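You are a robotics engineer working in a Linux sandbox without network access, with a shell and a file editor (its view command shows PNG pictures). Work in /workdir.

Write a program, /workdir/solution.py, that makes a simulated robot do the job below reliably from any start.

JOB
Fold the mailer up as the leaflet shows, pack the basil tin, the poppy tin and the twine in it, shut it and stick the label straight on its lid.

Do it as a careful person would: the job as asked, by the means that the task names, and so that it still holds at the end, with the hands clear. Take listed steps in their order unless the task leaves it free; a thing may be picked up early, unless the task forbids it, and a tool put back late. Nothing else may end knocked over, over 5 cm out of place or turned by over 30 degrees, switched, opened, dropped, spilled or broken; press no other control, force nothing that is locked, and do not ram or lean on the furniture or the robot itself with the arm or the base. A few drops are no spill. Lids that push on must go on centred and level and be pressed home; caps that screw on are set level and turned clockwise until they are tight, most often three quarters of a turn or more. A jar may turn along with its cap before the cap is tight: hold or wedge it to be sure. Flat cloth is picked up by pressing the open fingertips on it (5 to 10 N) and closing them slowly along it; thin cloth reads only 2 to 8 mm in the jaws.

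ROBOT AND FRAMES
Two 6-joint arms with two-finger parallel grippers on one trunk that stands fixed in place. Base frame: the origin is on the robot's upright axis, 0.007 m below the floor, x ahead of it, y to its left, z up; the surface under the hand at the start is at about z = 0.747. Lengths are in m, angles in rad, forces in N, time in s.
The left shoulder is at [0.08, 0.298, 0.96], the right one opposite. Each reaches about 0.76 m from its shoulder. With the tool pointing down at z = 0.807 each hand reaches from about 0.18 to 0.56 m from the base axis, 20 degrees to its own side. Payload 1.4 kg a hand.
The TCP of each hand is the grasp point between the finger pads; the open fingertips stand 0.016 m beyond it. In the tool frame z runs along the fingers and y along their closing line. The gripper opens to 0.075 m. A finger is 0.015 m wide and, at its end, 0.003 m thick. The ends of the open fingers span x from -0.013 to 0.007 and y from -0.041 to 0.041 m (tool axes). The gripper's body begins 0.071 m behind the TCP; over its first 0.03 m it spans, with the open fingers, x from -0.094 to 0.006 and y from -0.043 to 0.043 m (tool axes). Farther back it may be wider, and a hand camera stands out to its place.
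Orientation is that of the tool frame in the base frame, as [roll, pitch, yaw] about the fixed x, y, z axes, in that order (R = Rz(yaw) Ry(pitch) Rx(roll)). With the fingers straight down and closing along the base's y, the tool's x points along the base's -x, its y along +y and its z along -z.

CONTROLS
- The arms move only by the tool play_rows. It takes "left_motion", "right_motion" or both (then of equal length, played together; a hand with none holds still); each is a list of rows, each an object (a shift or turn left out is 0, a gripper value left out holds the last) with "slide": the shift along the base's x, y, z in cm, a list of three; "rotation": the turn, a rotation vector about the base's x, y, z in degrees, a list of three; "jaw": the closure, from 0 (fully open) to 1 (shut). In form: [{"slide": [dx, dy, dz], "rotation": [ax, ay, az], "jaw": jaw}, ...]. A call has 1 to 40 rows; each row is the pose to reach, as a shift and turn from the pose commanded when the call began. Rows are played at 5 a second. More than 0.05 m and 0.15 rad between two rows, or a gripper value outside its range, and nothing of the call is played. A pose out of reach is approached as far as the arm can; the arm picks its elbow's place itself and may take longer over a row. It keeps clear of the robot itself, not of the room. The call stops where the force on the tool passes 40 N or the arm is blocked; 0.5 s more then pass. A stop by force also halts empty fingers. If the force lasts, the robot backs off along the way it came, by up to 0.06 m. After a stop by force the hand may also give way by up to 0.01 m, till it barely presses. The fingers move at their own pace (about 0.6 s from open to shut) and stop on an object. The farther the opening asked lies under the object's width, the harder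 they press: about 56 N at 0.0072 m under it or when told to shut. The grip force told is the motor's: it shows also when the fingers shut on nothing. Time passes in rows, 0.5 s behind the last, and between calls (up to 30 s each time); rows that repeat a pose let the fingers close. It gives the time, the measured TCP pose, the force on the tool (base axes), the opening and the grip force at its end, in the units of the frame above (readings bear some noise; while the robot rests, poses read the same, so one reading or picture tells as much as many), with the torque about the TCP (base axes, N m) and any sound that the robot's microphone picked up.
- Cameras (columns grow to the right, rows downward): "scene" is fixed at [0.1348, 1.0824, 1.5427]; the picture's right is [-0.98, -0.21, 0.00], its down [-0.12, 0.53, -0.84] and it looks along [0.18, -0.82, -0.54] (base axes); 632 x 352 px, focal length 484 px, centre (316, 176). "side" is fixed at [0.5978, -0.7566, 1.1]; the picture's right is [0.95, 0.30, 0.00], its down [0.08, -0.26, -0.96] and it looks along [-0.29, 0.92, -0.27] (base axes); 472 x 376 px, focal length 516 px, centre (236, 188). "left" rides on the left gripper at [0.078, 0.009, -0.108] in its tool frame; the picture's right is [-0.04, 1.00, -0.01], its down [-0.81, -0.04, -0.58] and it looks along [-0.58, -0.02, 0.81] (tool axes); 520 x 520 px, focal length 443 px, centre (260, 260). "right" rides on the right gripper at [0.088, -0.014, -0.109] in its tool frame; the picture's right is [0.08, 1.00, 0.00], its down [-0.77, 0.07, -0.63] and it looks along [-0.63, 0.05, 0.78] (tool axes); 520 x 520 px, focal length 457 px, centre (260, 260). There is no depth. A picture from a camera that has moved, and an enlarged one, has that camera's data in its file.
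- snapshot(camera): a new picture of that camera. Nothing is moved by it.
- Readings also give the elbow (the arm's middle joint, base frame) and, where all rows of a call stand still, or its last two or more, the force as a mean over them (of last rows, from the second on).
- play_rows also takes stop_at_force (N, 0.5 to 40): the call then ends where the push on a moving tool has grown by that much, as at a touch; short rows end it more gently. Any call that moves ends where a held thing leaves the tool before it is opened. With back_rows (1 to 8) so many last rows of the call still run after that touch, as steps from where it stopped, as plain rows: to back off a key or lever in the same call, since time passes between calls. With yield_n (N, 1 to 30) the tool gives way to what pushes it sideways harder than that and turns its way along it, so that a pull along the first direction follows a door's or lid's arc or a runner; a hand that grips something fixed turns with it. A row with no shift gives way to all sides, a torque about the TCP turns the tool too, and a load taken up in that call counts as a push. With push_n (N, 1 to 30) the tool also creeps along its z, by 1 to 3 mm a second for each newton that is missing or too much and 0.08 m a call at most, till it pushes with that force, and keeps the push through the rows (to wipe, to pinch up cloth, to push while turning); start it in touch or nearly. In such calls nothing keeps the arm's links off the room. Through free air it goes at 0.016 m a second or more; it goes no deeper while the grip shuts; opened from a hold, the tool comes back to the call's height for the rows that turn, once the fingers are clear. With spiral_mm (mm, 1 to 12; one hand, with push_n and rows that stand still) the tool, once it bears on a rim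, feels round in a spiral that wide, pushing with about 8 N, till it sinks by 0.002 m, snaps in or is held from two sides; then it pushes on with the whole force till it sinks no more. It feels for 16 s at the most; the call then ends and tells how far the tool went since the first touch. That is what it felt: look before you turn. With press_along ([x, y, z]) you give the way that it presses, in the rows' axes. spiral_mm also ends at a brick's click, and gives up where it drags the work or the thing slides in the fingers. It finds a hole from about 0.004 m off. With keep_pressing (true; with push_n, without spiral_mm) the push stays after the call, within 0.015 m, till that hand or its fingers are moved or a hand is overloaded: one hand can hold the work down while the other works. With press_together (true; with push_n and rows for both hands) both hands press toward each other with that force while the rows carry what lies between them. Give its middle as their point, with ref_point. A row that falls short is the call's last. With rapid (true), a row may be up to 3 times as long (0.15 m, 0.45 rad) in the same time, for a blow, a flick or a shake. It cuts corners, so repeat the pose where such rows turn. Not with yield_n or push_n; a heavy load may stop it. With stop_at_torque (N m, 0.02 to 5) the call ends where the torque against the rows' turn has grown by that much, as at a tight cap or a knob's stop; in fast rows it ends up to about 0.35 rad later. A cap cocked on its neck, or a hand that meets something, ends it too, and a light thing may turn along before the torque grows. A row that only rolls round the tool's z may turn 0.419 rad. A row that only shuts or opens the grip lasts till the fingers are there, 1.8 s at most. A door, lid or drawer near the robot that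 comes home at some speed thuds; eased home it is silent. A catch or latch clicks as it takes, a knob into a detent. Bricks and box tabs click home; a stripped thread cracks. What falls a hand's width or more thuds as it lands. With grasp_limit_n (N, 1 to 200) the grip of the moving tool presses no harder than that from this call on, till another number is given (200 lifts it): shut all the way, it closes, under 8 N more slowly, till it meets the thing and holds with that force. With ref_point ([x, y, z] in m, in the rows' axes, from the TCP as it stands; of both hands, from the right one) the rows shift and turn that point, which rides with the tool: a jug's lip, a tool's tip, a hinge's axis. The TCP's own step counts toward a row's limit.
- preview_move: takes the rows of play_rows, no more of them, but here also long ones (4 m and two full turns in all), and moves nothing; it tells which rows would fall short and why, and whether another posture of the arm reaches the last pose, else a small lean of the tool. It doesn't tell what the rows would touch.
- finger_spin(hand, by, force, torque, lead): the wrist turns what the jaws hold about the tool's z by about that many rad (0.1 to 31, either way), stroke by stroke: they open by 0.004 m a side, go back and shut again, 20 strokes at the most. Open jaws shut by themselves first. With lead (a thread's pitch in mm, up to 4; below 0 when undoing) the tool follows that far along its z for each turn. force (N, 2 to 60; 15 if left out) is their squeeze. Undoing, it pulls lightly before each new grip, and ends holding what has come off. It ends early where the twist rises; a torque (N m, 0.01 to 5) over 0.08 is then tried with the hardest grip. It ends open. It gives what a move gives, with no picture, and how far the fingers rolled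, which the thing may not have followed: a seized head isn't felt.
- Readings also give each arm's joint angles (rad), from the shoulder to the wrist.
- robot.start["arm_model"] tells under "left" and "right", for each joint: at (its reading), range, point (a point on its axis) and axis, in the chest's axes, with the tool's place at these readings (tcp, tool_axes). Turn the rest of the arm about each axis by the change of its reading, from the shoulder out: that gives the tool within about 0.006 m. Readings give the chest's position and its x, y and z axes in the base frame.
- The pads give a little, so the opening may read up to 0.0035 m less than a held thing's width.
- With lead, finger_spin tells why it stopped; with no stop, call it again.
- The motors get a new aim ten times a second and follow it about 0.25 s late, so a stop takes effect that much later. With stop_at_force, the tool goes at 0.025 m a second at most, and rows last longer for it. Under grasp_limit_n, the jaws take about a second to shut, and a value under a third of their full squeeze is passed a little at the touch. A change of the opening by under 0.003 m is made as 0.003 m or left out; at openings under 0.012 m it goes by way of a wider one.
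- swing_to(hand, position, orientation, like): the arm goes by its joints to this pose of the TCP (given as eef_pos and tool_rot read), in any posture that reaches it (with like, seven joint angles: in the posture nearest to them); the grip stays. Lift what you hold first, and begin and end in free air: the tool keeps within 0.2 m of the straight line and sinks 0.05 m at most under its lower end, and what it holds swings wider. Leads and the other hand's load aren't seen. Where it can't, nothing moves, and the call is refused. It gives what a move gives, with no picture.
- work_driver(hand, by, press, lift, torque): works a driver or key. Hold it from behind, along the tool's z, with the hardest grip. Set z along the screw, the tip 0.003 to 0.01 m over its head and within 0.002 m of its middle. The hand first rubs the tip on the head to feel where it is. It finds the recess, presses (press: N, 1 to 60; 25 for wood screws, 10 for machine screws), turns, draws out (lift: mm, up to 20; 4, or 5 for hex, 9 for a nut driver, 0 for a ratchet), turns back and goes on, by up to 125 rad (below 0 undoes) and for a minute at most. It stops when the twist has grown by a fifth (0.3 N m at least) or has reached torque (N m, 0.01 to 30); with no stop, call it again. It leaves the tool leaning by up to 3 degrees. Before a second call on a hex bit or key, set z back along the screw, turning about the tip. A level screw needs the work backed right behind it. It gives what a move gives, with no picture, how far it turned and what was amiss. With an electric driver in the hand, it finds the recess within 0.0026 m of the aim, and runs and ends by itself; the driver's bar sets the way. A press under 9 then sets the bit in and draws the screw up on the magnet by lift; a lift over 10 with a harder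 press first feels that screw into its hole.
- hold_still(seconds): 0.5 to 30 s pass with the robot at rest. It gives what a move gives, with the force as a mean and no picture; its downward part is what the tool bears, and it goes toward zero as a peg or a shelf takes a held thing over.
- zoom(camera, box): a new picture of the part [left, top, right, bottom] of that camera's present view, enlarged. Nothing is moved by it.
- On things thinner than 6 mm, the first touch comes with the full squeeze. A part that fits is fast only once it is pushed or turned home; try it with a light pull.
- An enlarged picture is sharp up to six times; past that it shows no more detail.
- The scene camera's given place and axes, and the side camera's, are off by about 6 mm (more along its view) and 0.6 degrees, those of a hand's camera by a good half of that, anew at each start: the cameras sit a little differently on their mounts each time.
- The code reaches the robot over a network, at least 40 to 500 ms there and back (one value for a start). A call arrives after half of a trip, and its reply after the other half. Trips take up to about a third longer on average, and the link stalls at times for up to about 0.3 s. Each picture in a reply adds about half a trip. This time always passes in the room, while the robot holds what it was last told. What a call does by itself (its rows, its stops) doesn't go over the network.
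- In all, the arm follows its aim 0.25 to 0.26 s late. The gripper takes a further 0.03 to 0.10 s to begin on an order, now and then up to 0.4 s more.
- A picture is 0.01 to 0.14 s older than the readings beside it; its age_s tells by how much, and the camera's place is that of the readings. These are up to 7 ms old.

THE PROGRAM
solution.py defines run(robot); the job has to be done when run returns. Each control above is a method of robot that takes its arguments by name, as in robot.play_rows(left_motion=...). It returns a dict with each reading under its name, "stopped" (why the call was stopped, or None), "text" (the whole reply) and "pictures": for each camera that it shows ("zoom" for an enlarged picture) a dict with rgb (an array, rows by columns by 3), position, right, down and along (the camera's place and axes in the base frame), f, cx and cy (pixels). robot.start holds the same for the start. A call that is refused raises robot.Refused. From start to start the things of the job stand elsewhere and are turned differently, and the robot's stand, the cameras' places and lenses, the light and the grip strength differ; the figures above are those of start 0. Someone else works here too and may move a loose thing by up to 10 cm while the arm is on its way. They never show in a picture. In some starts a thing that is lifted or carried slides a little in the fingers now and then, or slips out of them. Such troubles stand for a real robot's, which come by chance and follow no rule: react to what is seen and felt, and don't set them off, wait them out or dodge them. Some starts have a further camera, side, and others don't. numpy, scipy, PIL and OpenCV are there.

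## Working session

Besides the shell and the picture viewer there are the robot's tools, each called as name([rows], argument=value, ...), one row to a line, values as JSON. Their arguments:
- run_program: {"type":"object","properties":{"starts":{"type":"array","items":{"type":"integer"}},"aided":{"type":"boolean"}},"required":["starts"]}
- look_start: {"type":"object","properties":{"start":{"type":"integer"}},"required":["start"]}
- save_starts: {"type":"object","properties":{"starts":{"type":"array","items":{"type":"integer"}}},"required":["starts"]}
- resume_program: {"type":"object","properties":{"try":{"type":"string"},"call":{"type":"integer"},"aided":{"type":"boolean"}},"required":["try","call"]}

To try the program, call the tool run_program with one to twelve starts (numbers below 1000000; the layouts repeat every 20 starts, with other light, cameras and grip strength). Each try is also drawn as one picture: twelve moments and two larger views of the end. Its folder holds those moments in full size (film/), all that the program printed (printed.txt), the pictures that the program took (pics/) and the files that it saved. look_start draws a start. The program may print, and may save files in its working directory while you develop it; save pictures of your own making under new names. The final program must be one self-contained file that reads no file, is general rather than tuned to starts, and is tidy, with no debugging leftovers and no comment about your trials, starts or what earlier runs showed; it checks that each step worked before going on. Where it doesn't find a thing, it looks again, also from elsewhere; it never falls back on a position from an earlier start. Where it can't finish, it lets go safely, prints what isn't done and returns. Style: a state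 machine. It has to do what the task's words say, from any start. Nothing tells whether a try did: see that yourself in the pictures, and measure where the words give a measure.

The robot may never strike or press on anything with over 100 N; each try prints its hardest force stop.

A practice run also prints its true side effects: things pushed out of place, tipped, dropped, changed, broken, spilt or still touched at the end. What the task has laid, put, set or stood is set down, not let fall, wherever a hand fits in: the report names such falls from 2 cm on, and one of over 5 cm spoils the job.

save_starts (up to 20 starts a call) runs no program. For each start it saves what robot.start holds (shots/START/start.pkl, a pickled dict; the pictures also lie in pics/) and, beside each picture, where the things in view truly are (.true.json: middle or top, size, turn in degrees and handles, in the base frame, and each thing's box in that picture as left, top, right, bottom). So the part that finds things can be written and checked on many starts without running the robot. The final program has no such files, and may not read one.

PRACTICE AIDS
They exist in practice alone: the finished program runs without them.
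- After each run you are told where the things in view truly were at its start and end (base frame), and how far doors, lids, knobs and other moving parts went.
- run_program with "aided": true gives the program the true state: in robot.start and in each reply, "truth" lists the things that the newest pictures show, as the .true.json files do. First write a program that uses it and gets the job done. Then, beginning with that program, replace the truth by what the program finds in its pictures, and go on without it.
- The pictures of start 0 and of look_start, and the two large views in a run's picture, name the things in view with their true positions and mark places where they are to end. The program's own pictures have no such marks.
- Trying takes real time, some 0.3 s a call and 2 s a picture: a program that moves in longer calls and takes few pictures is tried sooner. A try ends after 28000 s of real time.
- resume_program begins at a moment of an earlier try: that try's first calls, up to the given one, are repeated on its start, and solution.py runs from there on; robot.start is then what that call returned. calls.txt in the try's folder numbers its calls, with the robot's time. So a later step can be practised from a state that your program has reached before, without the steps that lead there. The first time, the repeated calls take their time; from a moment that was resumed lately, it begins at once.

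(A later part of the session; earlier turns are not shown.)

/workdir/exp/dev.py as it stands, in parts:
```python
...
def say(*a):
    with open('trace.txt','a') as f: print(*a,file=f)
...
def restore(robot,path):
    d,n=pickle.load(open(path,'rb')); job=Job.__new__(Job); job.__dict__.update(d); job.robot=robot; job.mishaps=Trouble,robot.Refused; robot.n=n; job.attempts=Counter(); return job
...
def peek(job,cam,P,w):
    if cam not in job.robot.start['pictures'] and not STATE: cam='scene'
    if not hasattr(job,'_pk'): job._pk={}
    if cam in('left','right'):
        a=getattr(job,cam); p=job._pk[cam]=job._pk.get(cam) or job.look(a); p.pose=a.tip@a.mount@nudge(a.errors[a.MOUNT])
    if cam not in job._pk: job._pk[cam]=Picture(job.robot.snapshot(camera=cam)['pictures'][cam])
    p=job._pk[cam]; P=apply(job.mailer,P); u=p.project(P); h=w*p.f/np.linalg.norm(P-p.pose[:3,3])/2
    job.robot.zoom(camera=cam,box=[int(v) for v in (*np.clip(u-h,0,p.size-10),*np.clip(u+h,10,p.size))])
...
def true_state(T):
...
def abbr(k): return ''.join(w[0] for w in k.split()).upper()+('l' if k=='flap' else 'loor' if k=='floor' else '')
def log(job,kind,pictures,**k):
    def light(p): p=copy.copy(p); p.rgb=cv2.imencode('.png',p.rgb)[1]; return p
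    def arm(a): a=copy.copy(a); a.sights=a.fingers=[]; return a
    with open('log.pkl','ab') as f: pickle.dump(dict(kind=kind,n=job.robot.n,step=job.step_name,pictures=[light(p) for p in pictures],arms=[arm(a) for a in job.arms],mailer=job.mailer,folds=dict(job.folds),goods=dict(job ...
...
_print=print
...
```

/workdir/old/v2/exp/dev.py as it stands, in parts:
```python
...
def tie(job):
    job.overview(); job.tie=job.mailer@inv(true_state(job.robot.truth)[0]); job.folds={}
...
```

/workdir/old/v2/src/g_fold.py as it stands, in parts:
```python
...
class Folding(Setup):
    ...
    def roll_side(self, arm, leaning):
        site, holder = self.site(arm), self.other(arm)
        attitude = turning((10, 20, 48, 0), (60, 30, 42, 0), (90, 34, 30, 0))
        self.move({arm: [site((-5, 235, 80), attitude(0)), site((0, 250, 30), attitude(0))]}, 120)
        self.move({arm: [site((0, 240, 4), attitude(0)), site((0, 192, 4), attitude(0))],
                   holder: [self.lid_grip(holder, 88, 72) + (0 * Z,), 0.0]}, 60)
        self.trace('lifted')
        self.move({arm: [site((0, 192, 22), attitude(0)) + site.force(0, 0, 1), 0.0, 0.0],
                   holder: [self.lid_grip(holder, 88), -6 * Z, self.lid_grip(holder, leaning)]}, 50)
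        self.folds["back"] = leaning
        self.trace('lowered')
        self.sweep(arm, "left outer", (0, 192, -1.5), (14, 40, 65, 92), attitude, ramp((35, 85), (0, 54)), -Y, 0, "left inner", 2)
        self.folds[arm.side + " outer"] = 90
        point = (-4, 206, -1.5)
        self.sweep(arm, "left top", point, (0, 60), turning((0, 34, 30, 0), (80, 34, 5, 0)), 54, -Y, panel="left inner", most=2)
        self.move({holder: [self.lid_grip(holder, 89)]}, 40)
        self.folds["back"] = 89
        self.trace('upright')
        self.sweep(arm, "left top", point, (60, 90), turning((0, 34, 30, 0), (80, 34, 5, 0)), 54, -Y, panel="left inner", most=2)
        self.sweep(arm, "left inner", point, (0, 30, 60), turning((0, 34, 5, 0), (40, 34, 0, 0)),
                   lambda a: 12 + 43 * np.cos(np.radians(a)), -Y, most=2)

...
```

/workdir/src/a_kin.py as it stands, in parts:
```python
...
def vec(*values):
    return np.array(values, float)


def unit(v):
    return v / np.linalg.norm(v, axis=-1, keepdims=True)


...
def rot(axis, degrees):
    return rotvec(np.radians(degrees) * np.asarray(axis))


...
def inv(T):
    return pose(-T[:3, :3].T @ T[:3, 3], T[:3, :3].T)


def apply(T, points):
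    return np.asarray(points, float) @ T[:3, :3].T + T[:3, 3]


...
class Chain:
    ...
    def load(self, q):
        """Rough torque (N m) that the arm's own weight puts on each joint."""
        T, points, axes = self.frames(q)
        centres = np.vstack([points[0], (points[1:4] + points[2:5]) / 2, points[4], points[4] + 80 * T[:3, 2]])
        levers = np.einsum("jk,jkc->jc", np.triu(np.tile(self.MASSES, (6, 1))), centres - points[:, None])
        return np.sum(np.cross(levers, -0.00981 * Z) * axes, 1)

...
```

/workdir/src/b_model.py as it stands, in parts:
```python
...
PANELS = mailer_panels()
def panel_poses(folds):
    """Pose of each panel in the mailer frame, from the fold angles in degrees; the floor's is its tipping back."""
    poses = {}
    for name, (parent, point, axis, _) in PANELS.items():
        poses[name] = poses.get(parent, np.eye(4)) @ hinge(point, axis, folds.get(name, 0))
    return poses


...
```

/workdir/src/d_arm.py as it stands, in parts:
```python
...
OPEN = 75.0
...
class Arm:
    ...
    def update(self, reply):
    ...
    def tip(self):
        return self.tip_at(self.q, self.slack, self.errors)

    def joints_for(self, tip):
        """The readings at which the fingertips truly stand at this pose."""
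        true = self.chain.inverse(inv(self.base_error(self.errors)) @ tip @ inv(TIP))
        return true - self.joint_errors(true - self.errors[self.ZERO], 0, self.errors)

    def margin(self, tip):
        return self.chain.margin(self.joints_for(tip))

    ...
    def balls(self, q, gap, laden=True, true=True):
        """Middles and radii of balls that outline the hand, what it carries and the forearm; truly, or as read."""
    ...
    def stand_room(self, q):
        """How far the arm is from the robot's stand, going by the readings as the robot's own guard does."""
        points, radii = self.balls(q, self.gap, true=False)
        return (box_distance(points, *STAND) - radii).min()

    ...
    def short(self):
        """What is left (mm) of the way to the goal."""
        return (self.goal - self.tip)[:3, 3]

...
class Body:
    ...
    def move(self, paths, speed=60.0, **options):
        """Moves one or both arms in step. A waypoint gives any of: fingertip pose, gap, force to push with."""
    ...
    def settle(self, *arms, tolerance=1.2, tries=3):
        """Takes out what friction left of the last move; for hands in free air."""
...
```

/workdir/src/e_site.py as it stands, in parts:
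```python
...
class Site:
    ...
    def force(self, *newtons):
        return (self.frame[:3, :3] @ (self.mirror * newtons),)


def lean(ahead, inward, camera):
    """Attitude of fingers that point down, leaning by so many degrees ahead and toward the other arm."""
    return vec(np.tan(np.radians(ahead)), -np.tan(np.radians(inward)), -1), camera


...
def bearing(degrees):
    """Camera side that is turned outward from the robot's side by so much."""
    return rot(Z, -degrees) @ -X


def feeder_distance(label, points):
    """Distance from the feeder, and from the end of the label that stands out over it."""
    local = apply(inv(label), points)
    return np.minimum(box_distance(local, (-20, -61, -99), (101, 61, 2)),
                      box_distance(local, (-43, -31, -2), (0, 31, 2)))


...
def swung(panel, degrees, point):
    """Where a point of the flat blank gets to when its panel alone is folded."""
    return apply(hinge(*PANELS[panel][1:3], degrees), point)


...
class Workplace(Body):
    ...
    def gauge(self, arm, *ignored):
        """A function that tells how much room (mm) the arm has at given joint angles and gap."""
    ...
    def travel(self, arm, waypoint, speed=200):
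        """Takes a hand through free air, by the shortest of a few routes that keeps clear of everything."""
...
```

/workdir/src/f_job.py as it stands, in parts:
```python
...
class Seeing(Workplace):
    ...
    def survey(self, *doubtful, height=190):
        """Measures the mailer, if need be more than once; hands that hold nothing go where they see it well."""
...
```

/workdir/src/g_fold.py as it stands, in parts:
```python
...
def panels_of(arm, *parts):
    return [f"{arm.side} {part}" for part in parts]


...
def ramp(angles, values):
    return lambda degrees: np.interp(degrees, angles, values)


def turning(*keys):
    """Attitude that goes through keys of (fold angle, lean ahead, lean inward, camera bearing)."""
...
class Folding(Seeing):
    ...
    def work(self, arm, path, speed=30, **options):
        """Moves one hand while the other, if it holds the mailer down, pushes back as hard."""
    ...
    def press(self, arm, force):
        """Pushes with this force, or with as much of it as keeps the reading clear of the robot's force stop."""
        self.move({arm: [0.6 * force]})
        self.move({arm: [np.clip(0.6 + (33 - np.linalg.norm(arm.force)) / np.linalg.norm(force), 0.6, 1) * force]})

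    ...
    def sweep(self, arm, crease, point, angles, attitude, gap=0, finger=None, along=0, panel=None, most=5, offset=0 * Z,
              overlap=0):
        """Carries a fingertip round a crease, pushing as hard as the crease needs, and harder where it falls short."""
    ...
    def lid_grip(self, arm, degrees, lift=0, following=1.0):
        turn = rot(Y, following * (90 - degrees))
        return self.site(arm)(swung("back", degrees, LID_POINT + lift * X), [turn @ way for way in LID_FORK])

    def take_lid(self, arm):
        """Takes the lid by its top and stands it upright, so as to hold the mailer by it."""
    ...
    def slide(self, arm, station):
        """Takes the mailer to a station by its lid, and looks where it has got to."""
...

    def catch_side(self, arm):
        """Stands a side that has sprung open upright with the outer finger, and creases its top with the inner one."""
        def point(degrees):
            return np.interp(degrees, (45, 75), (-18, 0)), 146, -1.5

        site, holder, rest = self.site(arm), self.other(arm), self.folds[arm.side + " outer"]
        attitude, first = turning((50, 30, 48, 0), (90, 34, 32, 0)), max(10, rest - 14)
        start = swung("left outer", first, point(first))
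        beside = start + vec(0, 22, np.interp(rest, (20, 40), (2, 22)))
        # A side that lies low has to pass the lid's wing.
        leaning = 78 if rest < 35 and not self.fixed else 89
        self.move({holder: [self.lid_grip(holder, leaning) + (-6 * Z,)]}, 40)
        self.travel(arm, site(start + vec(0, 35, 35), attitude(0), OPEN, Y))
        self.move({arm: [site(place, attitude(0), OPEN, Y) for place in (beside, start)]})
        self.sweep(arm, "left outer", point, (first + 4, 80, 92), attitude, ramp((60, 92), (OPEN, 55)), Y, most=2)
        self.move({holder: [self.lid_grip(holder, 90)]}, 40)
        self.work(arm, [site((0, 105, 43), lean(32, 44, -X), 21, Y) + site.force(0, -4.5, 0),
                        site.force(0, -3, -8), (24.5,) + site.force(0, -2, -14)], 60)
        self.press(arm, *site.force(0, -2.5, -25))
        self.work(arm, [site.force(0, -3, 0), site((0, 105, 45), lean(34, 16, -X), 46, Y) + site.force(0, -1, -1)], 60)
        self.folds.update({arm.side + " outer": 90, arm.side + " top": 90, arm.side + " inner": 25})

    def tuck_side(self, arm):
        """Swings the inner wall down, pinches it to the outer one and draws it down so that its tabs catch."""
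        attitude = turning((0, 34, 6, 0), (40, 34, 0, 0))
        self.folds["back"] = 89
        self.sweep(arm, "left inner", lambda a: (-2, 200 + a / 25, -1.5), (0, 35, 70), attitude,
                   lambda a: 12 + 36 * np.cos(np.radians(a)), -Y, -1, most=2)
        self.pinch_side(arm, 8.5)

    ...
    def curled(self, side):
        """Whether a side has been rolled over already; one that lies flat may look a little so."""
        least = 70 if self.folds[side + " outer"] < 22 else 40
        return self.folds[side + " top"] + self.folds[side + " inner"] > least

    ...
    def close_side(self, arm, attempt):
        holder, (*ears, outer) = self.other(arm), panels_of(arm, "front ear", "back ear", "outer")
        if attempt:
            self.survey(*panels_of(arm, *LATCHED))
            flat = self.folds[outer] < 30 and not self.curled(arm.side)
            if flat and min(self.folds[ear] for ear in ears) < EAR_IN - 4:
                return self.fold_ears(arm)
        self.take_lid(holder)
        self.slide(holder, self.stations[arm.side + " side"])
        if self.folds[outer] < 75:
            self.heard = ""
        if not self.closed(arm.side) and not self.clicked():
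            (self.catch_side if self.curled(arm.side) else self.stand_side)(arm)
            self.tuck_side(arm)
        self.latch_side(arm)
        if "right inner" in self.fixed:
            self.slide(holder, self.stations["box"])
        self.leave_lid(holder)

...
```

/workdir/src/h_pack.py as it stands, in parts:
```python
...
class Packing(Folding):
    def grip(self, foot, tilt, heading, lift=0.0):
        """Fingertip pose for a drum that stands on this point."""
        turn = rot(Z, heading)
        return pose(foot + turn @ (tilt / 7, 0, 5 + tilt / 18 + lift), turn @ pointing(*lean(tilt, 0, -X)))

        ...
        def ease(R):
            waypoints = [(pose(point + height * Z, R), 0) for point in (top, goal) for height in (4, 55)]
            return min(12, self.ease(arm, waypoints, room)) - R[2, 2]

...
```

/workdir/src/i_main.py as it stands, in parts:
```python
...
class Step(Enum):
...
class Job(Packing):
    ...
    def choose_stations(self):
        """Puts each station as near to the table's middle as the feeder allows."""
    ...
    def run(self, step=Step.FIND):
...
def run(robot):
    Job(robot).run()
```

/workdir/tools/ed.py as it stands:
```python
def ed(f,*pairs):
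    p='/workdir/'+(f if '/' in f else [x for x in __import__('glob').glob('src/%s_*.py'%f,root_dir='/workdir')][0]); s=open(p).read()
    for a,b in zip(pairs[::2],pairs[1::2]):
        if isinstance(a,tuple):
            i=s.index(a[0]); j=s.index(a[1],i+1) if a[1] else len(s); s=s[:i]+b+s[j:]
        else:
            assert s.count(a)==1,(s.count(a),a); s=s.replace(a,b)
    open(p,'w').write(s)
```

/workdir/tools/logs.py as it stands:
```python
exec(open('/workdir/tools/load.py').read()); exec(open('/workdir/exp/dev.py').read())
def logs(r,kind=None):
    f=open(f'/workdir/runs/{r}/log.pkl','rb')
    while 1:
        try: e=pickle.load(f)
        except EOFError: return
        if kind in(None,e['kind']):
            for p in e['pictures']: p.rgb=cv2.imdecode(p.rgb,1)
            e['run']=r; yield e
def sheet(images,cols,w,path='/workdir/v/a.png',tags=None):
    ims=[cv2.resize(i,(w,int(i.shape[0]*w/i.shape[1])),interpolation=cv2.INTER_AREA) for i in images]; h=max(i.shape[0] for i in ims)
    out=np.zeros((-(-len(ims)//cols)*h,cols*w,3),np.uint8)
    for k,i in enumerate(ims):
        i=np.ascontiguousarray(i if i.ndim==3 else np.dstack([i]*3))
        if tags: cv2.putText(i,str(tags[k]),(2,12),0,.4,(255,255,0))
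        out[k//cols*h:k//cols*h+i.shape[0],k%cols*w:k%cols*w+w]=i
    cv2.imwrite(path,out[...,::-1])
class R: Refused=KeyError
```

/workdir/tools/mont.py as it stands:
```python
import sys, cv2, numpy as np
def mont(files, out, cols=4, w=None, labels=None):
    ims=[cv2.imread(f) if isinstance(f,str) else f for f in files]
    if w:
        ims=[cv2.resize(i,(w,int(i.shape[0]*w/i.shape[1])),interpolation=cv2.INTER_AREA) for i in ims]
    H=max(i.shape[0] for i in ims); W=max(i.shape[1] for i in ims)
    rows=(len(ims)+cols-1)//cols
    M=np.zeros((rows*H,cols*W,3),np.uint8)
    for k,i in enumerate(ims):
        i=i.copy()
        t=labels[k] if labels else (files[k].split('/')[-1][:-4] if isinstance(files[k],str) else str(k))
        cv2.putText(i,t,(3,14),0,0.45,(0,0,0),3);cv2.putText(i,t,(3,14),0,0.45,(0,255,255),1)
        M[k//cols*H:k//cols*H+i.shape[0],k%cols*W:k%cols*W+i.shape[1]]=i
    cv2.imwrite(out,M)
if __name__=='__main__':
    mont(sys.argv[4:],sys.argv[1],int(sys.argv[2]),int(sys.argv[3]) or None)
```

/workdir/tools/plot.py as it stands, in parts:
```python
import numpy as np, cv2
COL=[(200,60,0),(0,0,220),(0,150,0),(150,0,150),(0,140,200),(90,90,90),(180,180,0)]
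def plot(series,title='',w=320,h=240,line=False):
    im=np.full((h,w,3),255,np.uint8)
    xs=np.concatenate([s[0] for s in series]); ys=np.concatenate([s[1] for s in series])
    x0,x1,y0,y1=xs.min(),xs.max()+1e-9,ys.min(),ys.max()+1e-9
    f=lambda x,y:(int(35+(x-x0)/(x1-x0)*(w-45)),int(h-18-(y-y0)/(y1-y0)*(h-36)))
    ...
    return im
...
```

```bash
cd /workdir; python3 - <<'E'
exec(open('tools/ed.py').read())
ed('g','''        self.work(arm, [site((0, 105, 43), lean(32, 44, -X), 21, Y) + site.force(0, -4.5, 0),
                        site.force(0, -3, -8), (24.5,) + site.force(0, -2, -14)], 60)
        self.press(arm, *site.force(0, -2.5, -25))
''','''        self.work(arm, [site((0, 104, 42), lean(32, 44, -X), 21, Y) + site.force(0, -7, 0)], 60)
        self.press(arm, *site.force(0, -8, -26))
''')
E
cat > exp/p3.py <<'E'
FINE=-1
def gl(job,tag):
    peek(job,'scene',(0,95,35),200); peek(job,'side',(0,95,35),200)
    M,f=true_state(job.robot.truth); a=job.left; tip=apply(inv(job.mailer if M is None else job.tie@M),a.tip[:3,3])
    say('   >',tag,'[%d]'%job.robot.n,'tip',tip.round(),'gap %.1f %.0f'%(a.gap,job.robot.grip['left']),[t['tilt'] for t in job.robot.truth if t['name']=='mailer'],' '.join('%s=%.1f'%(abbr(k),f[k]) for k in('left outer','left top','left inner','front','back','left front ear','left back ear') if k in f))
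def steps(self):
    arm,holder=self.arms
    self.take_lid(holder); self.slide(holder,self.stations['left side'])
    site=self.site(arm); rest=self.folds['left outer']
    point=lambda d:(np.interp(d,(45,75),(-18,0)),146,-1.5)
    attitude, first = turning((50, 30, 48, 0), (90, 34, 32, 0)), max(10, rest - 14)
    start = swung("left outer", first, point(first))
    self.move({holder: [self.lid_grip(holder, 90) + (-6 * Z,)]}, 40)
    self.travel(arm, site(start + vec(0, 35, 35), attitude(0), OPEN, Y))
    self.move({arm: [site(start, attitude(0), OPEN, Y)]})
    self.sweep(arm, "left outer", point, (first + 4, 80, 92), attitude, ramp((60, 92), (OPEN, 55)), Y, most=2)
    up=lean(34,0,-X)
    def back(): self.work(arm, [site((0, 105, 42), lean(34, 16, -X), 46, Y) + site.force(0, -2, 0)])
    # drag, stopping short of the slots
    back()
    self.work(arm,[site((0,105,38),up,17,Y)+site.force(0,-2,0),(17.,)]); gl(self,'high')
    self.work(arm,[site((0,105,28),up,17,Y)+site.force(0,-2,-3)]); gl(self,'slid')
    self.work(arm,[site((0,105,16),up,14,Y)+site.force(0,-2,-3)]); gl(self,'slid more')
    self.work(arm,[(46.,)+site.force(0,-2,0)]); back(); gl(self,'open')
    for ln,g,fy,fz in (44,21,-8,-26),(36,20,-8,-26):
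        self.work(arm, [site((0, 104, 42), lean(32, ln, -X), g, Y) + site.force(0, fy, 0)], 60); gl(self,'fork')
        self.press(arm, *site.force(0, fy, fz)); gl(self,'creased %s'%arm.force.round())
        self.work(arm, [site.force(0, -3, 0)],60); back(); gl(self,'open')
    self.folds.update({arm.side + " outer": 90, arm.side + " top": 90, arm.side + " inner": 25})
    self.tuck_side(arm); gl(self,'end')
E
E=p3 ./mk "STATE='/workdir/runs/109_start316/state_489_LEFT_SIDE.pkl'"
```

```text
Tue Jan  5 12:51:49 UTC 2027
```

resume_program(try="109_start316", call=489, aided=true)

```text
start 316: the program ran to its end; ended at 1135 s after 64 calls; force stops 0; side effects: post mailer lid is still touched; post mailer flap is still touched; picture: runs/114_start316/film.png
truly, at the start (base frame, m): mailer middle [0.346, 0.18, 0.742], turned -94.0 degrees; basil tin middle [0.514, 0.418, 0.749], turned -172.0 degrees; mailer inside top [0.35, 0.18, 0.743], turned -94.0 degrees; poppy tin middle [0.342, 0.429, 0.749], turned -162.0 degrees; twine middle [0.35, 0.486, 0.751], turned -178.0 degrees; label middle [0.477, -0.143, 0.816], turned -106.0 degrees; mailer right front ear middle [0.257, 0.063, 0.742], turned to -0.0 degrees (shut 90.0, open 0.0); mailer right wall top middle [0.334, 0.019, 0.742], turned to 0.0 degrees (shut 90.0, open 0.0); mailer right inner wall middle [0.332, -0.011, 0.742], turned to 0.0 degrees (shut 90.0, open 0.0); mailer right outer wall middle [0.336, 0.05, 0.742], turned to -0.0 degrees (shut 90.0, open 0.0); mailer right back ear middle [0.417, 0.051, 0.742], turned to 0.0 degrees (shut 90.0, open 0.0); mailer front wall middle [0.265, 0.186, 0.742], turned to -0.0 degrees (shut 90.0, open 0.0); mailer left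 front ear middle [0.275, 0.309, 0.742], turned to -0.0 degrees (shut 90.0, open 0.0); mailer left outer wall middle [0.355, 0.311, 0.742], turned to -0.0 degrees (shut 90.0, open 0.0); mailer left wall top middle [0.358, 0.342, 0.742], turned to 0.0 degrees (shut 90.0, open 0.0); mailer left inner wall middle [0.36, 0.372, 0.742], turned to 0.0 degrees (shut 90.0, open 0.0)
truly, at the end (base frame, m): mailer middle [0.384, 0.094, 0.747], turned -101.0 degrees; basil tin middle [0.349, 0.518, 0.749], turned -172.0 degrees; mailer inside top [0.388, 0.093, 0.748], turned -101.0 degrees; poppy tin middle [0.558, 0.487, 0.749], turned 123.0 degrees; twine middle [0.456, 0.517, 0.751], turned -179.0 degrees; label middle [0.477, -0.143, 0.816], turned -106.0 degrees; mailer left inner wall middle [0.405, 0.207, 0.799], turned to 70.2 degrees (shut 90.0, open 0.0); mailer tuck flap middle [0.446, 0.09, 0.93], turned to 1.2 degrees (shut 90.0, open 0.0); mailer left wall top middle [0.41, 0.231, 0.786], turned to 40.6 degrees (shut 90.0, open 0.0); mailer lid middle [0.444, 0.087, 0.854], turned to 3.3 degrees (shut 90.0, open 0.0); mailer right lid wing middle [0.423, -0.023, 0.86], turned to 0.1 degrees (shut 90.0, open 0.0); mailer left front ear middle [0.371, 0.202, 0.77], turned to 82.1 degrees (shut 90.0, open 0.0); mailer left lid wing middle [0.463, 0.198, 0.85], turned to 5.1 degrees (shut 90.0, open 0.0); mailer left outer wall middle [0.406, 0.213, 0.763], turned to 50.6 degrees (shut 90.0, open 0.0); mailer left back ear middle [0.435, 0.189, 0.77], turned to 83.8 degrees (shut 90.0, open 0.0); mailer back wall middle [0.44, 0.085, 0.774], turned to 85.2 degrees (shut 90.0, open 0.0)
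truly, parts that move: mailer right front ear turns from 90 (shut) to 0 (open) degrees: -0 at the start, -0 to 76.8 on the way, 76.8 at the end; mailer right wall top turns from 90 (shut) to 0 (open) degrees: 0 at the start, 0 to 0 on the way, -0 at the end; mailer right inner wall turns from 90 (shut) to 0 (open) degrees: 0 at the start, 0 to 0 on the way, 0 at the end; mailer right outer wall turns from 90 (shut) to 0 (open) degrees: -0 at the start, -0 to 0.9 on the way, 0.9 at the end; mailer right back ear turns from 90 (shut) to 0 (open) degrees: 0 at the start, 0 to 80.4 on the way, 80.3 at the end; mailer front wall turns from 90 (shut) to 0 (open) degrees: -0 at the start, -0 to 84.8 on the way, 84.7 at the end; mailer left front ear turns from 90 (shut) to 0 (open) degrees: -0 at the start, -0 to 90 on the way, 82.1 at the end; mailer left outer wall turns from 90 (shut) to 0 (open) degrees: -0 at the start, -0 to 90.4 on the way, 50.6 at the end
```

```bash
cd /workdir; grep -v "lid gap\|fit \[" runs/114_start316/trace.txt | cut -c1-170; grep -h "^FRONT #" runs/106_*/trace.txt | cut -c1-8 | sort | uniq -c; python3 - <<'E'
exec(open('/workdir/tools/load.py').read()); exec(open('/workdir/exp/dev.py').read())
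import glob
for r in sorted(glob.glob('runs/10[69]_start*/log.pkl')+glob.glob('runs/09[89]_start*/log.pkl')):
    f=open(r,'rb'); F=None
    while 1:
        try: e=pickle.load(f)
        except Exception: break
        if e['kind']=='measure' and e['step']=='LEFT_EARS': F=true_state(e['truth'])[1].get('front',np.nan),e['fit'][1]['front']
    T=open(r[:-7]+'trace.txt').read()
    if F: _print(r[14:-8],'%.0f/%.0f'%F,T.count('LEFT_SIDE #'),end=' | ')
E
```

```text
    left outer 80:1.8/-1 92:2.1/5
   > high [513] tip [-6. 98. 38.] gap 16.0 2 [0] LO=90.4 LT=63.2 LI=101.0 F=82.6 B=88.3 LFE=90.0 LBE=89.9
   > slid [516] tip [-4. 97. 27.] gap 16.0 2 [0] LO=90.4 LT=65.6 LI=103.6 F=82.6 B=87.6 LFE=89.8 LBE=89.8
   > slid more [519] tip [-4. 99. 15.] gap 14.4 3 [0] LO=90.2 LT=66.8 LI=107.1 F=82.6 B=87.6 LFE=89.7 LBE=89.7
   > open [523] tip [-6. 85. 20.] gap 46.8 6 [15] LO=84.2 LT=41.1 LI=92.1 F=82.7 LFE=88.3 LBE=89.3
   > fork [526] tip [-5. 91. 20.] gap 32.0 46 [11] LO=87.6 LT=29.5 LI=118.1 F=83.5 LFE=88.8 LBE=89.4
   > creased [-4. -1. 25.] [530] tip [-11.  93.  12.] gap 27.2 55 [10] LO=88.5 LT=38.3 LI=117.0 F=84.2 LFE=89.2 LBE=89.4
   > open [534] tip [-5. 85. 31.] gap 46.0 1 [10] LO=87.0 LT=46.9 LI=81.4 F=84.5 LFE=89.0 LBE=89.3
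   > fork [537] tip [-4. 98. 31.] gap 21.6 12 [10] LO=88.3 LT=43.6 LI=111.5 F=84.5 LFE=89.2 LBE=89.4
   > creased [ 4.  3. 20.] [541] tip [-12.  97.  26.] gap 21.6 12 [6] LO=88.1 LT=52.9 LI=103.6 F=84.5 LFE=89.2 LBE=89.4
   > open [545] tip [-3. 85. 38.] gap 46.2 1 [7] LO=87.4 LT=44.7 LI=77.7 F=84.5 LFE=89.1 LBE=89.2
    left inner 35:2.9/-6 70:1.8/-2
    drawn 8.6 23 [3. 1. 1.]
   > end [553] tip [ -6. 107.  87.] gap 29.6 0 [3] LO=50.6 LT=40.6 LI=70.2 B=85.2 LFE=82.1 LBE=83.8
     12 FRONT #0
      1 FRONT #1
214 83/82 10 | 223 85/86 1 | 224 87/88 1 | 225 85/85 2 | 226 84/84 2 | 227 87/87 1 | 228 87/87 1 | 229 82/82 1 | 230 86/86 2 | 231 85/85 1 | 232 84/85 1 | 233 85/85 1 | 214 85/85 1 | 220 87/88 1 | 230 87/87 1 | 232 85/86 1 | 234 83/83 1 | 235 85/85 1 | 236 84/87 1 | 237 85/87 1 | 238 85/85 1 | 239 84/85 1 | 241 87/88 1 | 249 85/87 1 | 251 85/86 1 | 252 85/85 1 | 253 85/85 1 | 256 81/81 1 | 258 84/86 1 | 261 80/80 1 | 263 84/84 1 | 264 85/86 1 | 265 86/87 1 | 266 86/88 1 | 267 84/84 1 | 268 88/89 1 | 270 80/80 7 | 272 85/86 3 | 274 86/86 2 | 277 84/84 2 | 296 85/86 3 | 316 80/80 7 | 
```

```bash
cd /workdir; python3 - <<'E'
s=open('exp/p3.py').read()
s=s[:s.index('    # drag')]+s[s.index('    for ln,g'):]
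s=s.replace('(44,21,-8,-26),(36,20,-8,-26)','(44,21,-8,-26),(36,19,-8,-26)')
open('exp/p3.py','w').write(s)
E
E=p3 ./mk "STATE='/workdir/runs/109_start316/state_489_LEFT_SIDE.pkl'"
```

```text
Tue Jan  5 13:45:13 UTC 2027
```

resume_program(try="109_start316", call=489, aided=true)

```text
start 316: the program ran to its end; ended at 1125 s after 53 calls; force stops 0; side effects: post mailer lid is still touched; post mailer flap is still touched; picture: runs/115_start316/film.png
truly, at the start (base frame, m): mailer middle [0.346, 0.18, 0.742], turned -94.0 degrees; basil tin middle [0.514, 0.418, 0.749], turned -172.0 degrees; mailer inside top [0.35, 0.18, 0.743], turned -94.0 degrees; poppy tin middle [0.342, 0.429, 0.749], turned -162.0 degrees; twine middle [0.35, 0.486, 0.751], turned -178.0 degrees; label middle [0.477, -0.143, 0.816], turned -106.0 degrees; mailer right front ear middle [0.257, 0.063, 0.742], turned to -0.0 degrees (shut 90.0, open 0.0); mailer right wall top middle [0.334, 0.019, 0.742], turned to 0.0 degrees (shut 90.0, open 0.0); mailer right inner wall middle [0.332, -0.011, 0.742], turned to 0.0 degrees (shut 90.0, open 0.0); mailer right outer wall middle [0.336, 0.05, 0.742], turned to -0.0 degrees (shut 90.0, open 0.0); mailer right back ear middle [0.417, 0.051, 0.742], turned to 0.0 degrees (shut 90.0, open 0.0); mailer front wall middle [0.265, 0.186, 0.742], turned to -0.0 degrees (shut 90.0, open 0.0); mailer left front ear middle [0.275, 0.309, 0.742], turned to -0.0 degrees (shut 90.0, open 0.0); mailer left outer wall middle [0.355, 0.311, 0.742], turned to -0.0 degrees (shut 90.0, open 0.0); mailer left wall top middle [0.358, 0.342, 0.742], turned to 0.0 degrees (shut 90.0, open 0.0); mailer left inner wall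 middle [0.36, 0.372, 0.742], turned to 0.0 degrees (shut 90.0, open 0.0)
truly, at the end (base frame, m): mailer middle [0.393, 0.095, 0.742], turned -101.0 degrees; basil tin middle [0.349, 0.518, 0.749], turned -172.0 degrees; mailer inside top [0.397, 0.094, 0.743], turned -101.0 degrees; poppy tin middle [0.558, 0.487, 0.749], turned 123.0 degrees; twine middle [0.456, 0.517, 0.751], turned -179.0 degrees; label middle [0.477, -0.143, 0.816], turned -106.0 degrees; mailer left inner wall middle [0.415, 0.206, 0.801], turned to 67.1 degrees (shut 90.0, open 0.0); mailer tuck flap middle [0.451, 0.084, 0.926], turned to 1.3 degrees (shut 90.0, open 0.0); mailer lid middle [0.45, 0.084, 0.849], turned to 2.4 degrees (shut 90.0, open 0.0); mailer left wall top middle [0.42, 0.23, 0.788], turned to 40.6 degrees (shut 90.0, open 0.0); mailer right lid wing middle [0.428, -0.026, 0.85], turned to 0.1 degrees (shut 90.0, open 0.0); mailer left front ear middle [0.381, 0.203, 0.77], turned to 82.0 degrees (shut 90.0, open 0.0); mailer left lid wing middle [0.468, 0.194, 0.85], turned to 10.9 degrees (shut 90.0, open 0.0); mailer left outer wall middle [0.417, 0.213, 0.763], turned to 50.6 degrees (shut 90.0, open 0.0); mailer left back ear middle [0.445, 0.189, 0.769], turned to 83.8 degrees (shut 90.0, open 0.0); mailer front wall middle [0.338, 0.106, 0.769], turned to 84.5 degrees (shut 90.0, open 0.0)
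truly, parts that move: mailer right front ear turns from 90 (shut) to 0 (open) degrees: -0 at the start, -0 to 76.8 on the way, 76.7 at the end; mailer right wall top turns from 90 (shut) to 0 (open) degrees: 0 at the start, 0 to 0 on the way, -0 at the end; mailer right inner wall turns from 90 (shut) to 0 (open) degrees: 0 at the start, 0 to 0 on the way, 0 at the end; mailer right outer wall turns from 90 (shut) to 0 (open) degrees: -0 at the start, -0 to 0.9 on the way, 0.8 at the end; mailer right back ear turns from 90 (shut) to 0 (open) degrees: 0 at the start, 0 to 80.4 on the way, 80.3 at the end; mailer front wall turns from 90 (shut) to 0 (open) degrees: -0 at the start, -0 to 84.5 on the way, 84.5 at the end; mailer left front ear turns from 90 (shut) to 0 (open) degrees: -0 at the start, -0 to 90 on the way, 82 at the end; mailer left outer wall turns from 90 (shut) to 0 (open) degrees: -0 at the start, -0 to 90.4 on the way, 50.6 at the end
```

```bash
cd /workdir; grep -v "lid gap\|fit \[" runs/115_start316/trace.txt | cut -c1-170; diff old/v11/g_fold.py src/g_fold.py
```

```text
    left outer 80:1.8/-3 92:1.7/3
   > fork [512] tip [-4. 99. 48.] gap 21.2 13 [0] LO=90.3 LT=41.1 LI=95.2 F=82.6 B=88.3 LFE=89.8 LBE=89.8
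   > creased [ 2.  6. 26.] [516] tip [-10.  99.  37.] gap 20.6 53 [0] LO=87.6 LT=70.5 LI=83.4 F=83.0 B=88.3 LFE=88.9 LBE=89.3
   > open [520] tip [-5. 86. 47.] gap 46.8 0 [0] LO=87.8 LT=42.2 LI=69.4 F=83.4 B=87.6 LFE=89.1 LBE=89.3
   > fork [523] tip [ -5. 100.  44.] gap 18.8 24 [1] LO=87.4 LT=42.5 LI=105.9 F=83.4 LFE=89.0 LBE=89.3
   > creased [ 2.  6. 23.] [527] tip [-13.  99.  36.] gap 18.6 22 [0] LO=87.4 LT=43.0 LI=105.9 F=83.5 B=88.3 LFE=89.0 LBE=89.2
   > open [531] tip [-5. 85. 46.] gap 45.6 1 [0] LO=89.8 LT=42.0 LI=69.0 F=83.7 B=87.6 LFE=89.5 LBE=89.5
    left inner 35:2.9/-5 70:1.8/-3
  [534] ['stopped in row 4 (left hand): the held thing left the tool']
    drawn 9.2 8 [3. 1. 3.]
   > end [542] tip [-13. 104.  90.] gap 30.2 0 [0] LO=50.6 LT=40.6 LI=67.1 F=84.7 B=86.7 LFE=82.0 LBE=83.8
331c331,334
<         """Stands a side that has sprung open upright again, with the outer finger."""
---
>         """Stands a side that has sprung open upright with the outer finger, and creases its top with the inner one."""
>         def point(degrees):
>             return np.interp(degrees, (45, 75), (-18, 0)), 146, -1.5
> 
333,335c336,341
<         attitude, point = turning((50, 30, 48, 0), (90, 34, 32, 0)), vec(0, 146, -1.5)
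<         start = swung("left outer", max(5, rest - 14), point)
<         self.move({holder: [self.lid_grip(holder, 89) + (-6 * Z,)]}, 40)
---
>         attitude, first = turning((50, 30, 48, 0), (90, 34, 32, 0)), max(10, rest - 14)
>         start = swung("left outer", first, point(first))
>         beside = start + vec(0, 22, np.interp(rest, (20, 40), (2, 22)))
>         # A side that lies low has to pass the lid's wing.
>         leaning = 78 if rest < 35 and not self.fixed else 89
>         self.move({holder: [self.lid_grip(holder, leaning) + (-6 * Z,)]}, 40)
337,340c343,348
<         self.move({arm: [site(start, attitude(0), OPEN, Y)]})
<         self.sweep(arm, "left outer", point, (max(8, rest - 10), 80, 92), attitude, ramp((60, 92), (OPEN, 55)), Y,
<                    most=2)
<         self.work(arm, [site((0, 105, 45), lean(34, 16, -X), 46, Y) + site.force(0, -1, -1)])
---
>         self.move({arm: [site(place, attitude(0), OPEN, Y) for place in (beside, start)]})
>         self.sweep(arm, "left outer", point, (first + 4, 80, 92), attitude, ramp((60, 92), (OPEN, 55)), Y, most=2)
>         self.move({holder: [self.lid_grip(holder, 90)]}, 40)
>         self.work(arm, [site((0, 104, 42), lean(32, 44, -X), 21, Y) + site.force(0, -7, 0)], 60)
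>         self.press(arm, *site.force(0, -8, -26))
>         self.work(arm, [site.force(0, -3, 0), site((0, 105, 45), lean(34, 16, -X), 46, Y) + site.force(0, -1, -1)], 60)
365,366c373,376
<     def curl(self, side):
<         return self.folds[side + " top"] + self.folds[side + " inner"]
---
>     def curled(self, side):
>         """Whether a side has been rolled over already; one that lies flat may look a little so."""
>         least = 70 if self.folds[side + " outer"] < 22 else 40
>         return self.folds[side + " top"] + self.folds[side + " inner"] > least
369c379,380
<         return self.folds[side + " outer"] > 80 and self.curl(side) > 125
---
>         """The inner wall is hidden, but the outer one stays upright only if it has caught."""
>         return 80 < self.folds[side + " outer"] < 103
403c414,415
<             if self.folds[outer] < 30 and min(self.folds[ear] for ear in ears) < EAR_IN - 4:
---
>             flat = self.folds[outer] < 30 and not self.curled(arm.side)
>             if flat and min(self.folds[ear] for ear in ears) < EAR_IN - 4:
410c422
<             (self.stand_side if self.curl(arm.side) < 40 or self.folds[outer] < 22 else self.catch_side)(arm)
---
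>             (self.catch_side if self.curled(arm.side) else self.stand_side)(arm)
```

```bash
cd /workdir; python3 - <<'E'
exec(open('tools/ed.py').read())
ed('g','''        self.work(arm, [site((0, 104, 42), lean(32, 44, -X), 21, Y) + site.force(0, -7, 0)], 60)
        self.press(arm, *site.force(0, -8, -26))
        self.work(arm, [site.force(0, -3, 0), site((0, 105, 45), lean(34, 16, -X), 46, Y) + site.force(0, -1, -1)], 60)
''','''        self.work(arm, [site((0, 105, 45), lean(34, 16, -X), 46, Y) + site.force(0, -1, -1)])
''',
'''        self.move({holder: [self.lid_grip(holder, 90)]}, 40)
        self.work''','''        self.move({holder: [self.lid_grip(holder, 89)]}, 40)
        self.work''',
'''    def catch_side(self, arm):
        """Stands a side that has sprung open upright with the outer finger, and creases its top with the inner one."""
''','''    def crease_top(self, arm):
        """Stands a sprung side up by its top and presses that flat, so that its tabs will reach deeper."""
        site, rest, ridge = self.site(arm), self.folds[arm.side + " outer"], vec(0, 164, 5)
        attitude = turning((50, 12, 34, 90), (90, 12, 20, 90))
        above, on = (site(swung("left outer", rest, ridge + out * Y), attitude(rest), 40) for out in (16, 0))
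        if self.ease(arm, [above, on], self.gauge(arm, "card")) < 8:
            return
        self.travel(arm, above)
        self.settle(arm)
        self.work(arm, [on, site.force(*rot(X, rest) @ (-5 * Y))])
        self.sweep(arm, "left outer", ridge, (rest, 91), attitude, 40, along=-7)
        if arm.short()[2] < 10:
            self.press(arm, *site.force(0, -3, -25))
        self.glance('creased %s' % arm.short().round())
        self.work(arm, [(0 * Z,), site((0, 115, 105), attitude(90), 40)], 80)
        self.survey(*panels_of(arm, "outer", "top", "inner"))

    def catch_side(self, arm):
        """Stands a side that has sprung open upright again, with the outer finger."""
''',
'''            self.heard = ""
        if not self.closed''','''            self.heard = ""
        if attempt in (2, 4, 7) and 35 < self.folds[outer] < 65 and self.curled(arm.side):
            self.crease_top(arm)
        if not self.closed''')
E
python3 - <<'E'
exec(open('/workdir/tools/logs.py').read())
import glob
_,pivot,axis,_=PANELS['left outer']; P=panel_poses({**dict.fromkeys(PANELS,0),'left outer':90}); tip=apply(P['left outer'],vec(0,164,5)); turn=P['left outer'][:3,:3]@axis; way=np.cross(turn,tip-apply(P['left outer'],pivot)); _print(tip,unit(way),-7*np.cross(turn,unit(way)),rot(X,50)@(-5*Y),bearing(90))
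W={}
for path in sorted(glob.glob('runs/10[69]_*/state_*_SQUARE.pkl')):
  j=restore(R(),path); j.choose_stations()
  for a in j.arms:
    j.mailer=j.stations[a.side+' side']; site=j.site(a)
    for att in (12,34,90),(12,26,90),(20,30,60):
        T,g=site(swung('left outer',50,(0,164,5)),lean(*att[:2],bearing(att[2])),40); q=a.joints_for(T); m,r=a.balls(q,g); d=feeder_distance(j.feeder,m)-r
        W.setdefault((a.side,att),[]).append((100*a.chain.margin(q),d.min(),a.stand_room(q),100*abs(q[4])))
for k,v in W.items(): _print(k,np.min(v,0).round(),np.median(v,0).round())
E
cat > exp/p4.py <<'E'
FINE=-1
def glance(job,tag):
    if 'creased' not in tag and 'outer 91' not in tag: return
    peek(job,'scene',(0,95,35),200); peek(job,'side',(0,95,35),200)
    M,f=true_state(job.robot.truth); a=job.left; tip=apply(inv(job.mailer if M is None else job.tie@M),a.tip[:3,3])
    say('   >',tag,'[%d]'%job.robot.n,'tip',tip.round(),[t['tilt'] for t in job.robot.truth if t['name']=='mailer'],' '.join('%s=%.1f'%(abbr(k),f[k]) for k in('left outer','left top','left inner','front','back') if k in f))
Job.glance=glance
def steps(job):
    job.attempts[Step.LEFT_SIDE]=2; job.run(Step.LEFT_SIDE)
E
E=p4 ./mk "STOP='RIGHT_SIDE'; TRIES={'LEFT_SIDE':3}; STATE='/workdir/runs/109_start316/state_489_LEFT_SIDE.pkl'"
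```

```text
[ 0.  98.3 60.7] [ 0.  -1.  -0.1] [-0.  -0.6  7. ] [ 0.  -3.2 -3.8] [-0.  1.  0.]
('left', (12, 34, 90)) [ 23. 242. 148.  48.] [ 79. 325. 172.  51.]
('left', (12, 26, 90)) [ 33. 231. 149.  32.] [ 84. 311. 171.  35.]
('left', (20, 30, 60)) [ 70. 232. 126.  34.] [ 84. 324. 151.  38.]
('right', (12, 34, 90)) [ 64.  56. 123.  23.] [ 81.  66. 153.  48.]
('right', (12, 26, 90)) [ 72.  60. 123.  13.] [ 86.  74. 153.  32.]
('right', (20, 30, 60)) [64. 63. 81.  8.] [ 81.  86. 132.  34.]
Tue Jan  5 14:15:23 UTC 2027
```

```bash
cd /workdir; sed -i 's/attitude, 40, along=-7)/attitude, 40, along=7)/' src/g_fold.py; grep -n "along=7" src/g_fold.py; E=p4 ./mk "STOP='RIGHT_SIDE'; TRIES={'LEFT_SIDE':3}; STATE='/workdir/runs/109_start316/state_489_LEFT_SIDE.pkl'"
```

```text
340:        self.sweep(arm, "left outer", ridge, (rest, 91), attitude, 40, along=7)
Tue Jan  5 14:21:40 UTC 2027
```

resume_program(try="109_start316", call=489, aided=true)

```text
start 316: the program ran to its end; ended at 1146 s after 60 calls; force stops 0; side effects: none; picture: runs/116_start316/film.png
truly, at the start (base frame, m): mailer middle [0.346, 0.18, 0.742], turned -94.0 degrees; basil tin middle [0.514, 0.418, 0.749], turned -172.0 degrees; mailer inside top [0.35, 0.18, 0.743], turned -94.0 degrees; poppy tin middle [0.342, 0.429, 0.749], turned -162.0 degrees; twine middle [0.35, 0.486, 0.751], turned -178.0 degrees; label middle [0.477, -0.143, 0.816], turned -106.0 degrees; mailer right front ear middle [0.257, 0.063, 0.742], turned to -0.0 degrees (shut 90.0, open 0.0); mailer right wall top middle [0.334, 0.019, 0.742], turned to 0.0 degrees (shut 90.0, open 0.0); mailer right inner wall middle [0.332, -0.011, 0.742], turned to 0.0 degrees (shut 90.0, open 0.0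); mailer right outer wall middle [0.336, 0.05, 0.742], turned to -0.0 degrees (shut 90.0, open 0.0); mailer right back ear middle [0.417, 0.051, 0.742], turned to 0.0 degrees (shut 90.0, open 0.0); mailer front wall middle [0.265, 0.186, 0.742], turned to -0.0 degrees (shut 90.0, open 0.0); mailer left front ear middle [0.275, 0.309, 0.742], turned to -0.0 degrees (shut 90.0, open 0.0); mailer left outer wall middle [0.355, 0.311, 0.742], turned to -0.0 degrees (shut 90.0, open 0.0); mailer left wall top middle [0.358, 0.342, 0.742], turned to 0.0 degrees (shut 90.0, open 0.0); mailer left inner wall middle [0.36, 0.372, 0.742], turned to 0.0 degrees (shut 90.0, open 0.0)
truly, at the end (base frame, m): mailer middle [0.395, 0.094, 0.742], turned -99.0 degrees; basil tin middle [0.349, 0.518, 0.749], turned -172.0 degrees; mailer inside top [0.399, 0.093, 0.743], turned -99.0 degrees; poppy tin middle [0.558, 0.487, 0.749], turned 123.0 degrees; twine middle [0.456, 0.517, 0.751], turned -179.0 degrees; label middle [0.477, -0.143, 0.816], turned -106.0 degrees; mailer left inner wall middle [0.413, 0.205, 0.802], turned to 66.3 degrees (shut 90.0, open 0.0); mailer left wall top middle [0.417, 0.23, 0.788], turned to 40.5 degrees (shut 90.0, open 0.0); mailer left lid wing middle [0.491, 0.191, 0.847], turned to 13.5 degrees (shut 90.0, open 0.0); mailer right lid wing middle [0.458, -0.031, 0.846], turned to 0.1 degrees (shut 90.0, open 0.0); mailer right front ear middle [0.344, -0.005, 0.771], turned to 76.7 degrees (shut 90.0, open 0.0); mailer left front ear middle [0.378, 0.201, 0.771], turned to 81.1 degrees (shut 90.0, open 0.0); mailer left outer wall middle [0.415, 0.213, 0.763], turned to 50.5 degrees (shut 90.0, open 0.0); mailer left back ear middle [0.45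, 0.188, 0.774], turned to 83.8 degrees (shut 90.0, open 0.0); mailer right back ear middle [0.416, -0.015, 0.774], turned to 80.3 degrees (shut 90.0, open 0.0); mailer right wall top middle [0.368, -0.066, 0.743], turned to -0.0 degrees (shut 90.0, open 0.0)
truly, parts that move: mailer right front ear turns from 90 (shut) to 0 (open) degrees: -0 at the start, -0 to 76.8 on the way, 76.7 at the end; mailer right wall top turns from 90 (shut) to 0 (open) degrees: 0 at the start, 0 to 0 on the way, -0 at the end; mailer right inner wall turns from 90 (shut) to 0 (open) degrees: 0 at the start, 0 to 0 on the way, 0 at the end; mailer right outer wall turns from 90 (shut) to 0 (open) degrees: -0 at the start, -0 to 0.9 on the way, 0.9 at the end; mailer right back ear turns from 90 (shut) to 0 (open) degrees: 0 at the start, 0 to 80.4 on the way, 80.3 at the end; mailer front wall turns from 90 (shut) to 0 (open) degrees: -0 at the start, -0 to 83.3 on the way, 83.3 at the end; mailer left front ear turns from 90 (shut) to 0 (open) degrees: -0 at the start, -0 to 90.1 on the way, 81.1 at the end; mailer left outer wall turns from 90 (shut) to 0 (open) degrees: -0 at the start, -0 to 90.5 on the way, 50.5 at the end
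LEFT_SIDE2
```

```bash
cd /workdir; ls; ls runs | tail -8; cat runs/116_start316/trace.txt | tail -80
```

```text
__pycache__
dryall
exp
last
mk
old
pics
runs
shots
show
solution.py
src
start0
tools
v
109_start316
110_start316
111_start316
112_start316
113_start316
114_start316
115_start316
116_start316
LEFT_SIDE #2 call 489 t 0
  fit [494] 0.95 moved -0 -0 0.1 LT=31 | err 1.8 -0.8 0.0 LI=76/66 LT=31/40 LFE=74/81
    lid gap 2.2
  fit [501] 0.91 moved -17 -5 0.2 B=84 | err -0.3 0.5 -0.0 LI=77/66 LT=32/40
  fit [507] 0.92 moved 10 3 -0.5  | err 1.1 -1.5 0.2 LI=77/66
   > left outer 91 [517] tip [ -2. 101.  65.] [0] LO=90.5 LT=67.3 LI=59.1 F=83.1 B=86.5
    left outer 91:1.8/4
   > creased [11. -4.  6.] [521] tip [-10.  99.  55.] [0] LO=90.5 LT=70.9 LI=59.1 F=83.1 B=86.5
  fit [526] 0.91 moved 1 -1 0.3  | err 1.5 -1.2 0.2 LI=74/59 LT=28/40
    left outer 80:1.8/-3 92:1.9/2
    left inner 35:2.9/-7 70:1.8/-3
    drawn 8.8 16 [3. 2. 1.]
  fit [543] 0.87 moved -2 -5 0.2 LT=73 LI=44 | err 1.2 -0.9 0.1 LI=44/66 LT=73/41
  fit [549] 0.89 moved 0 -1 -0.4 B=74 | err 2.0 -0.6 -0.2 LI=44/66 LT=72/40 LFE=74/81
LEFT_SIDE #3 call 549 t 1146
```

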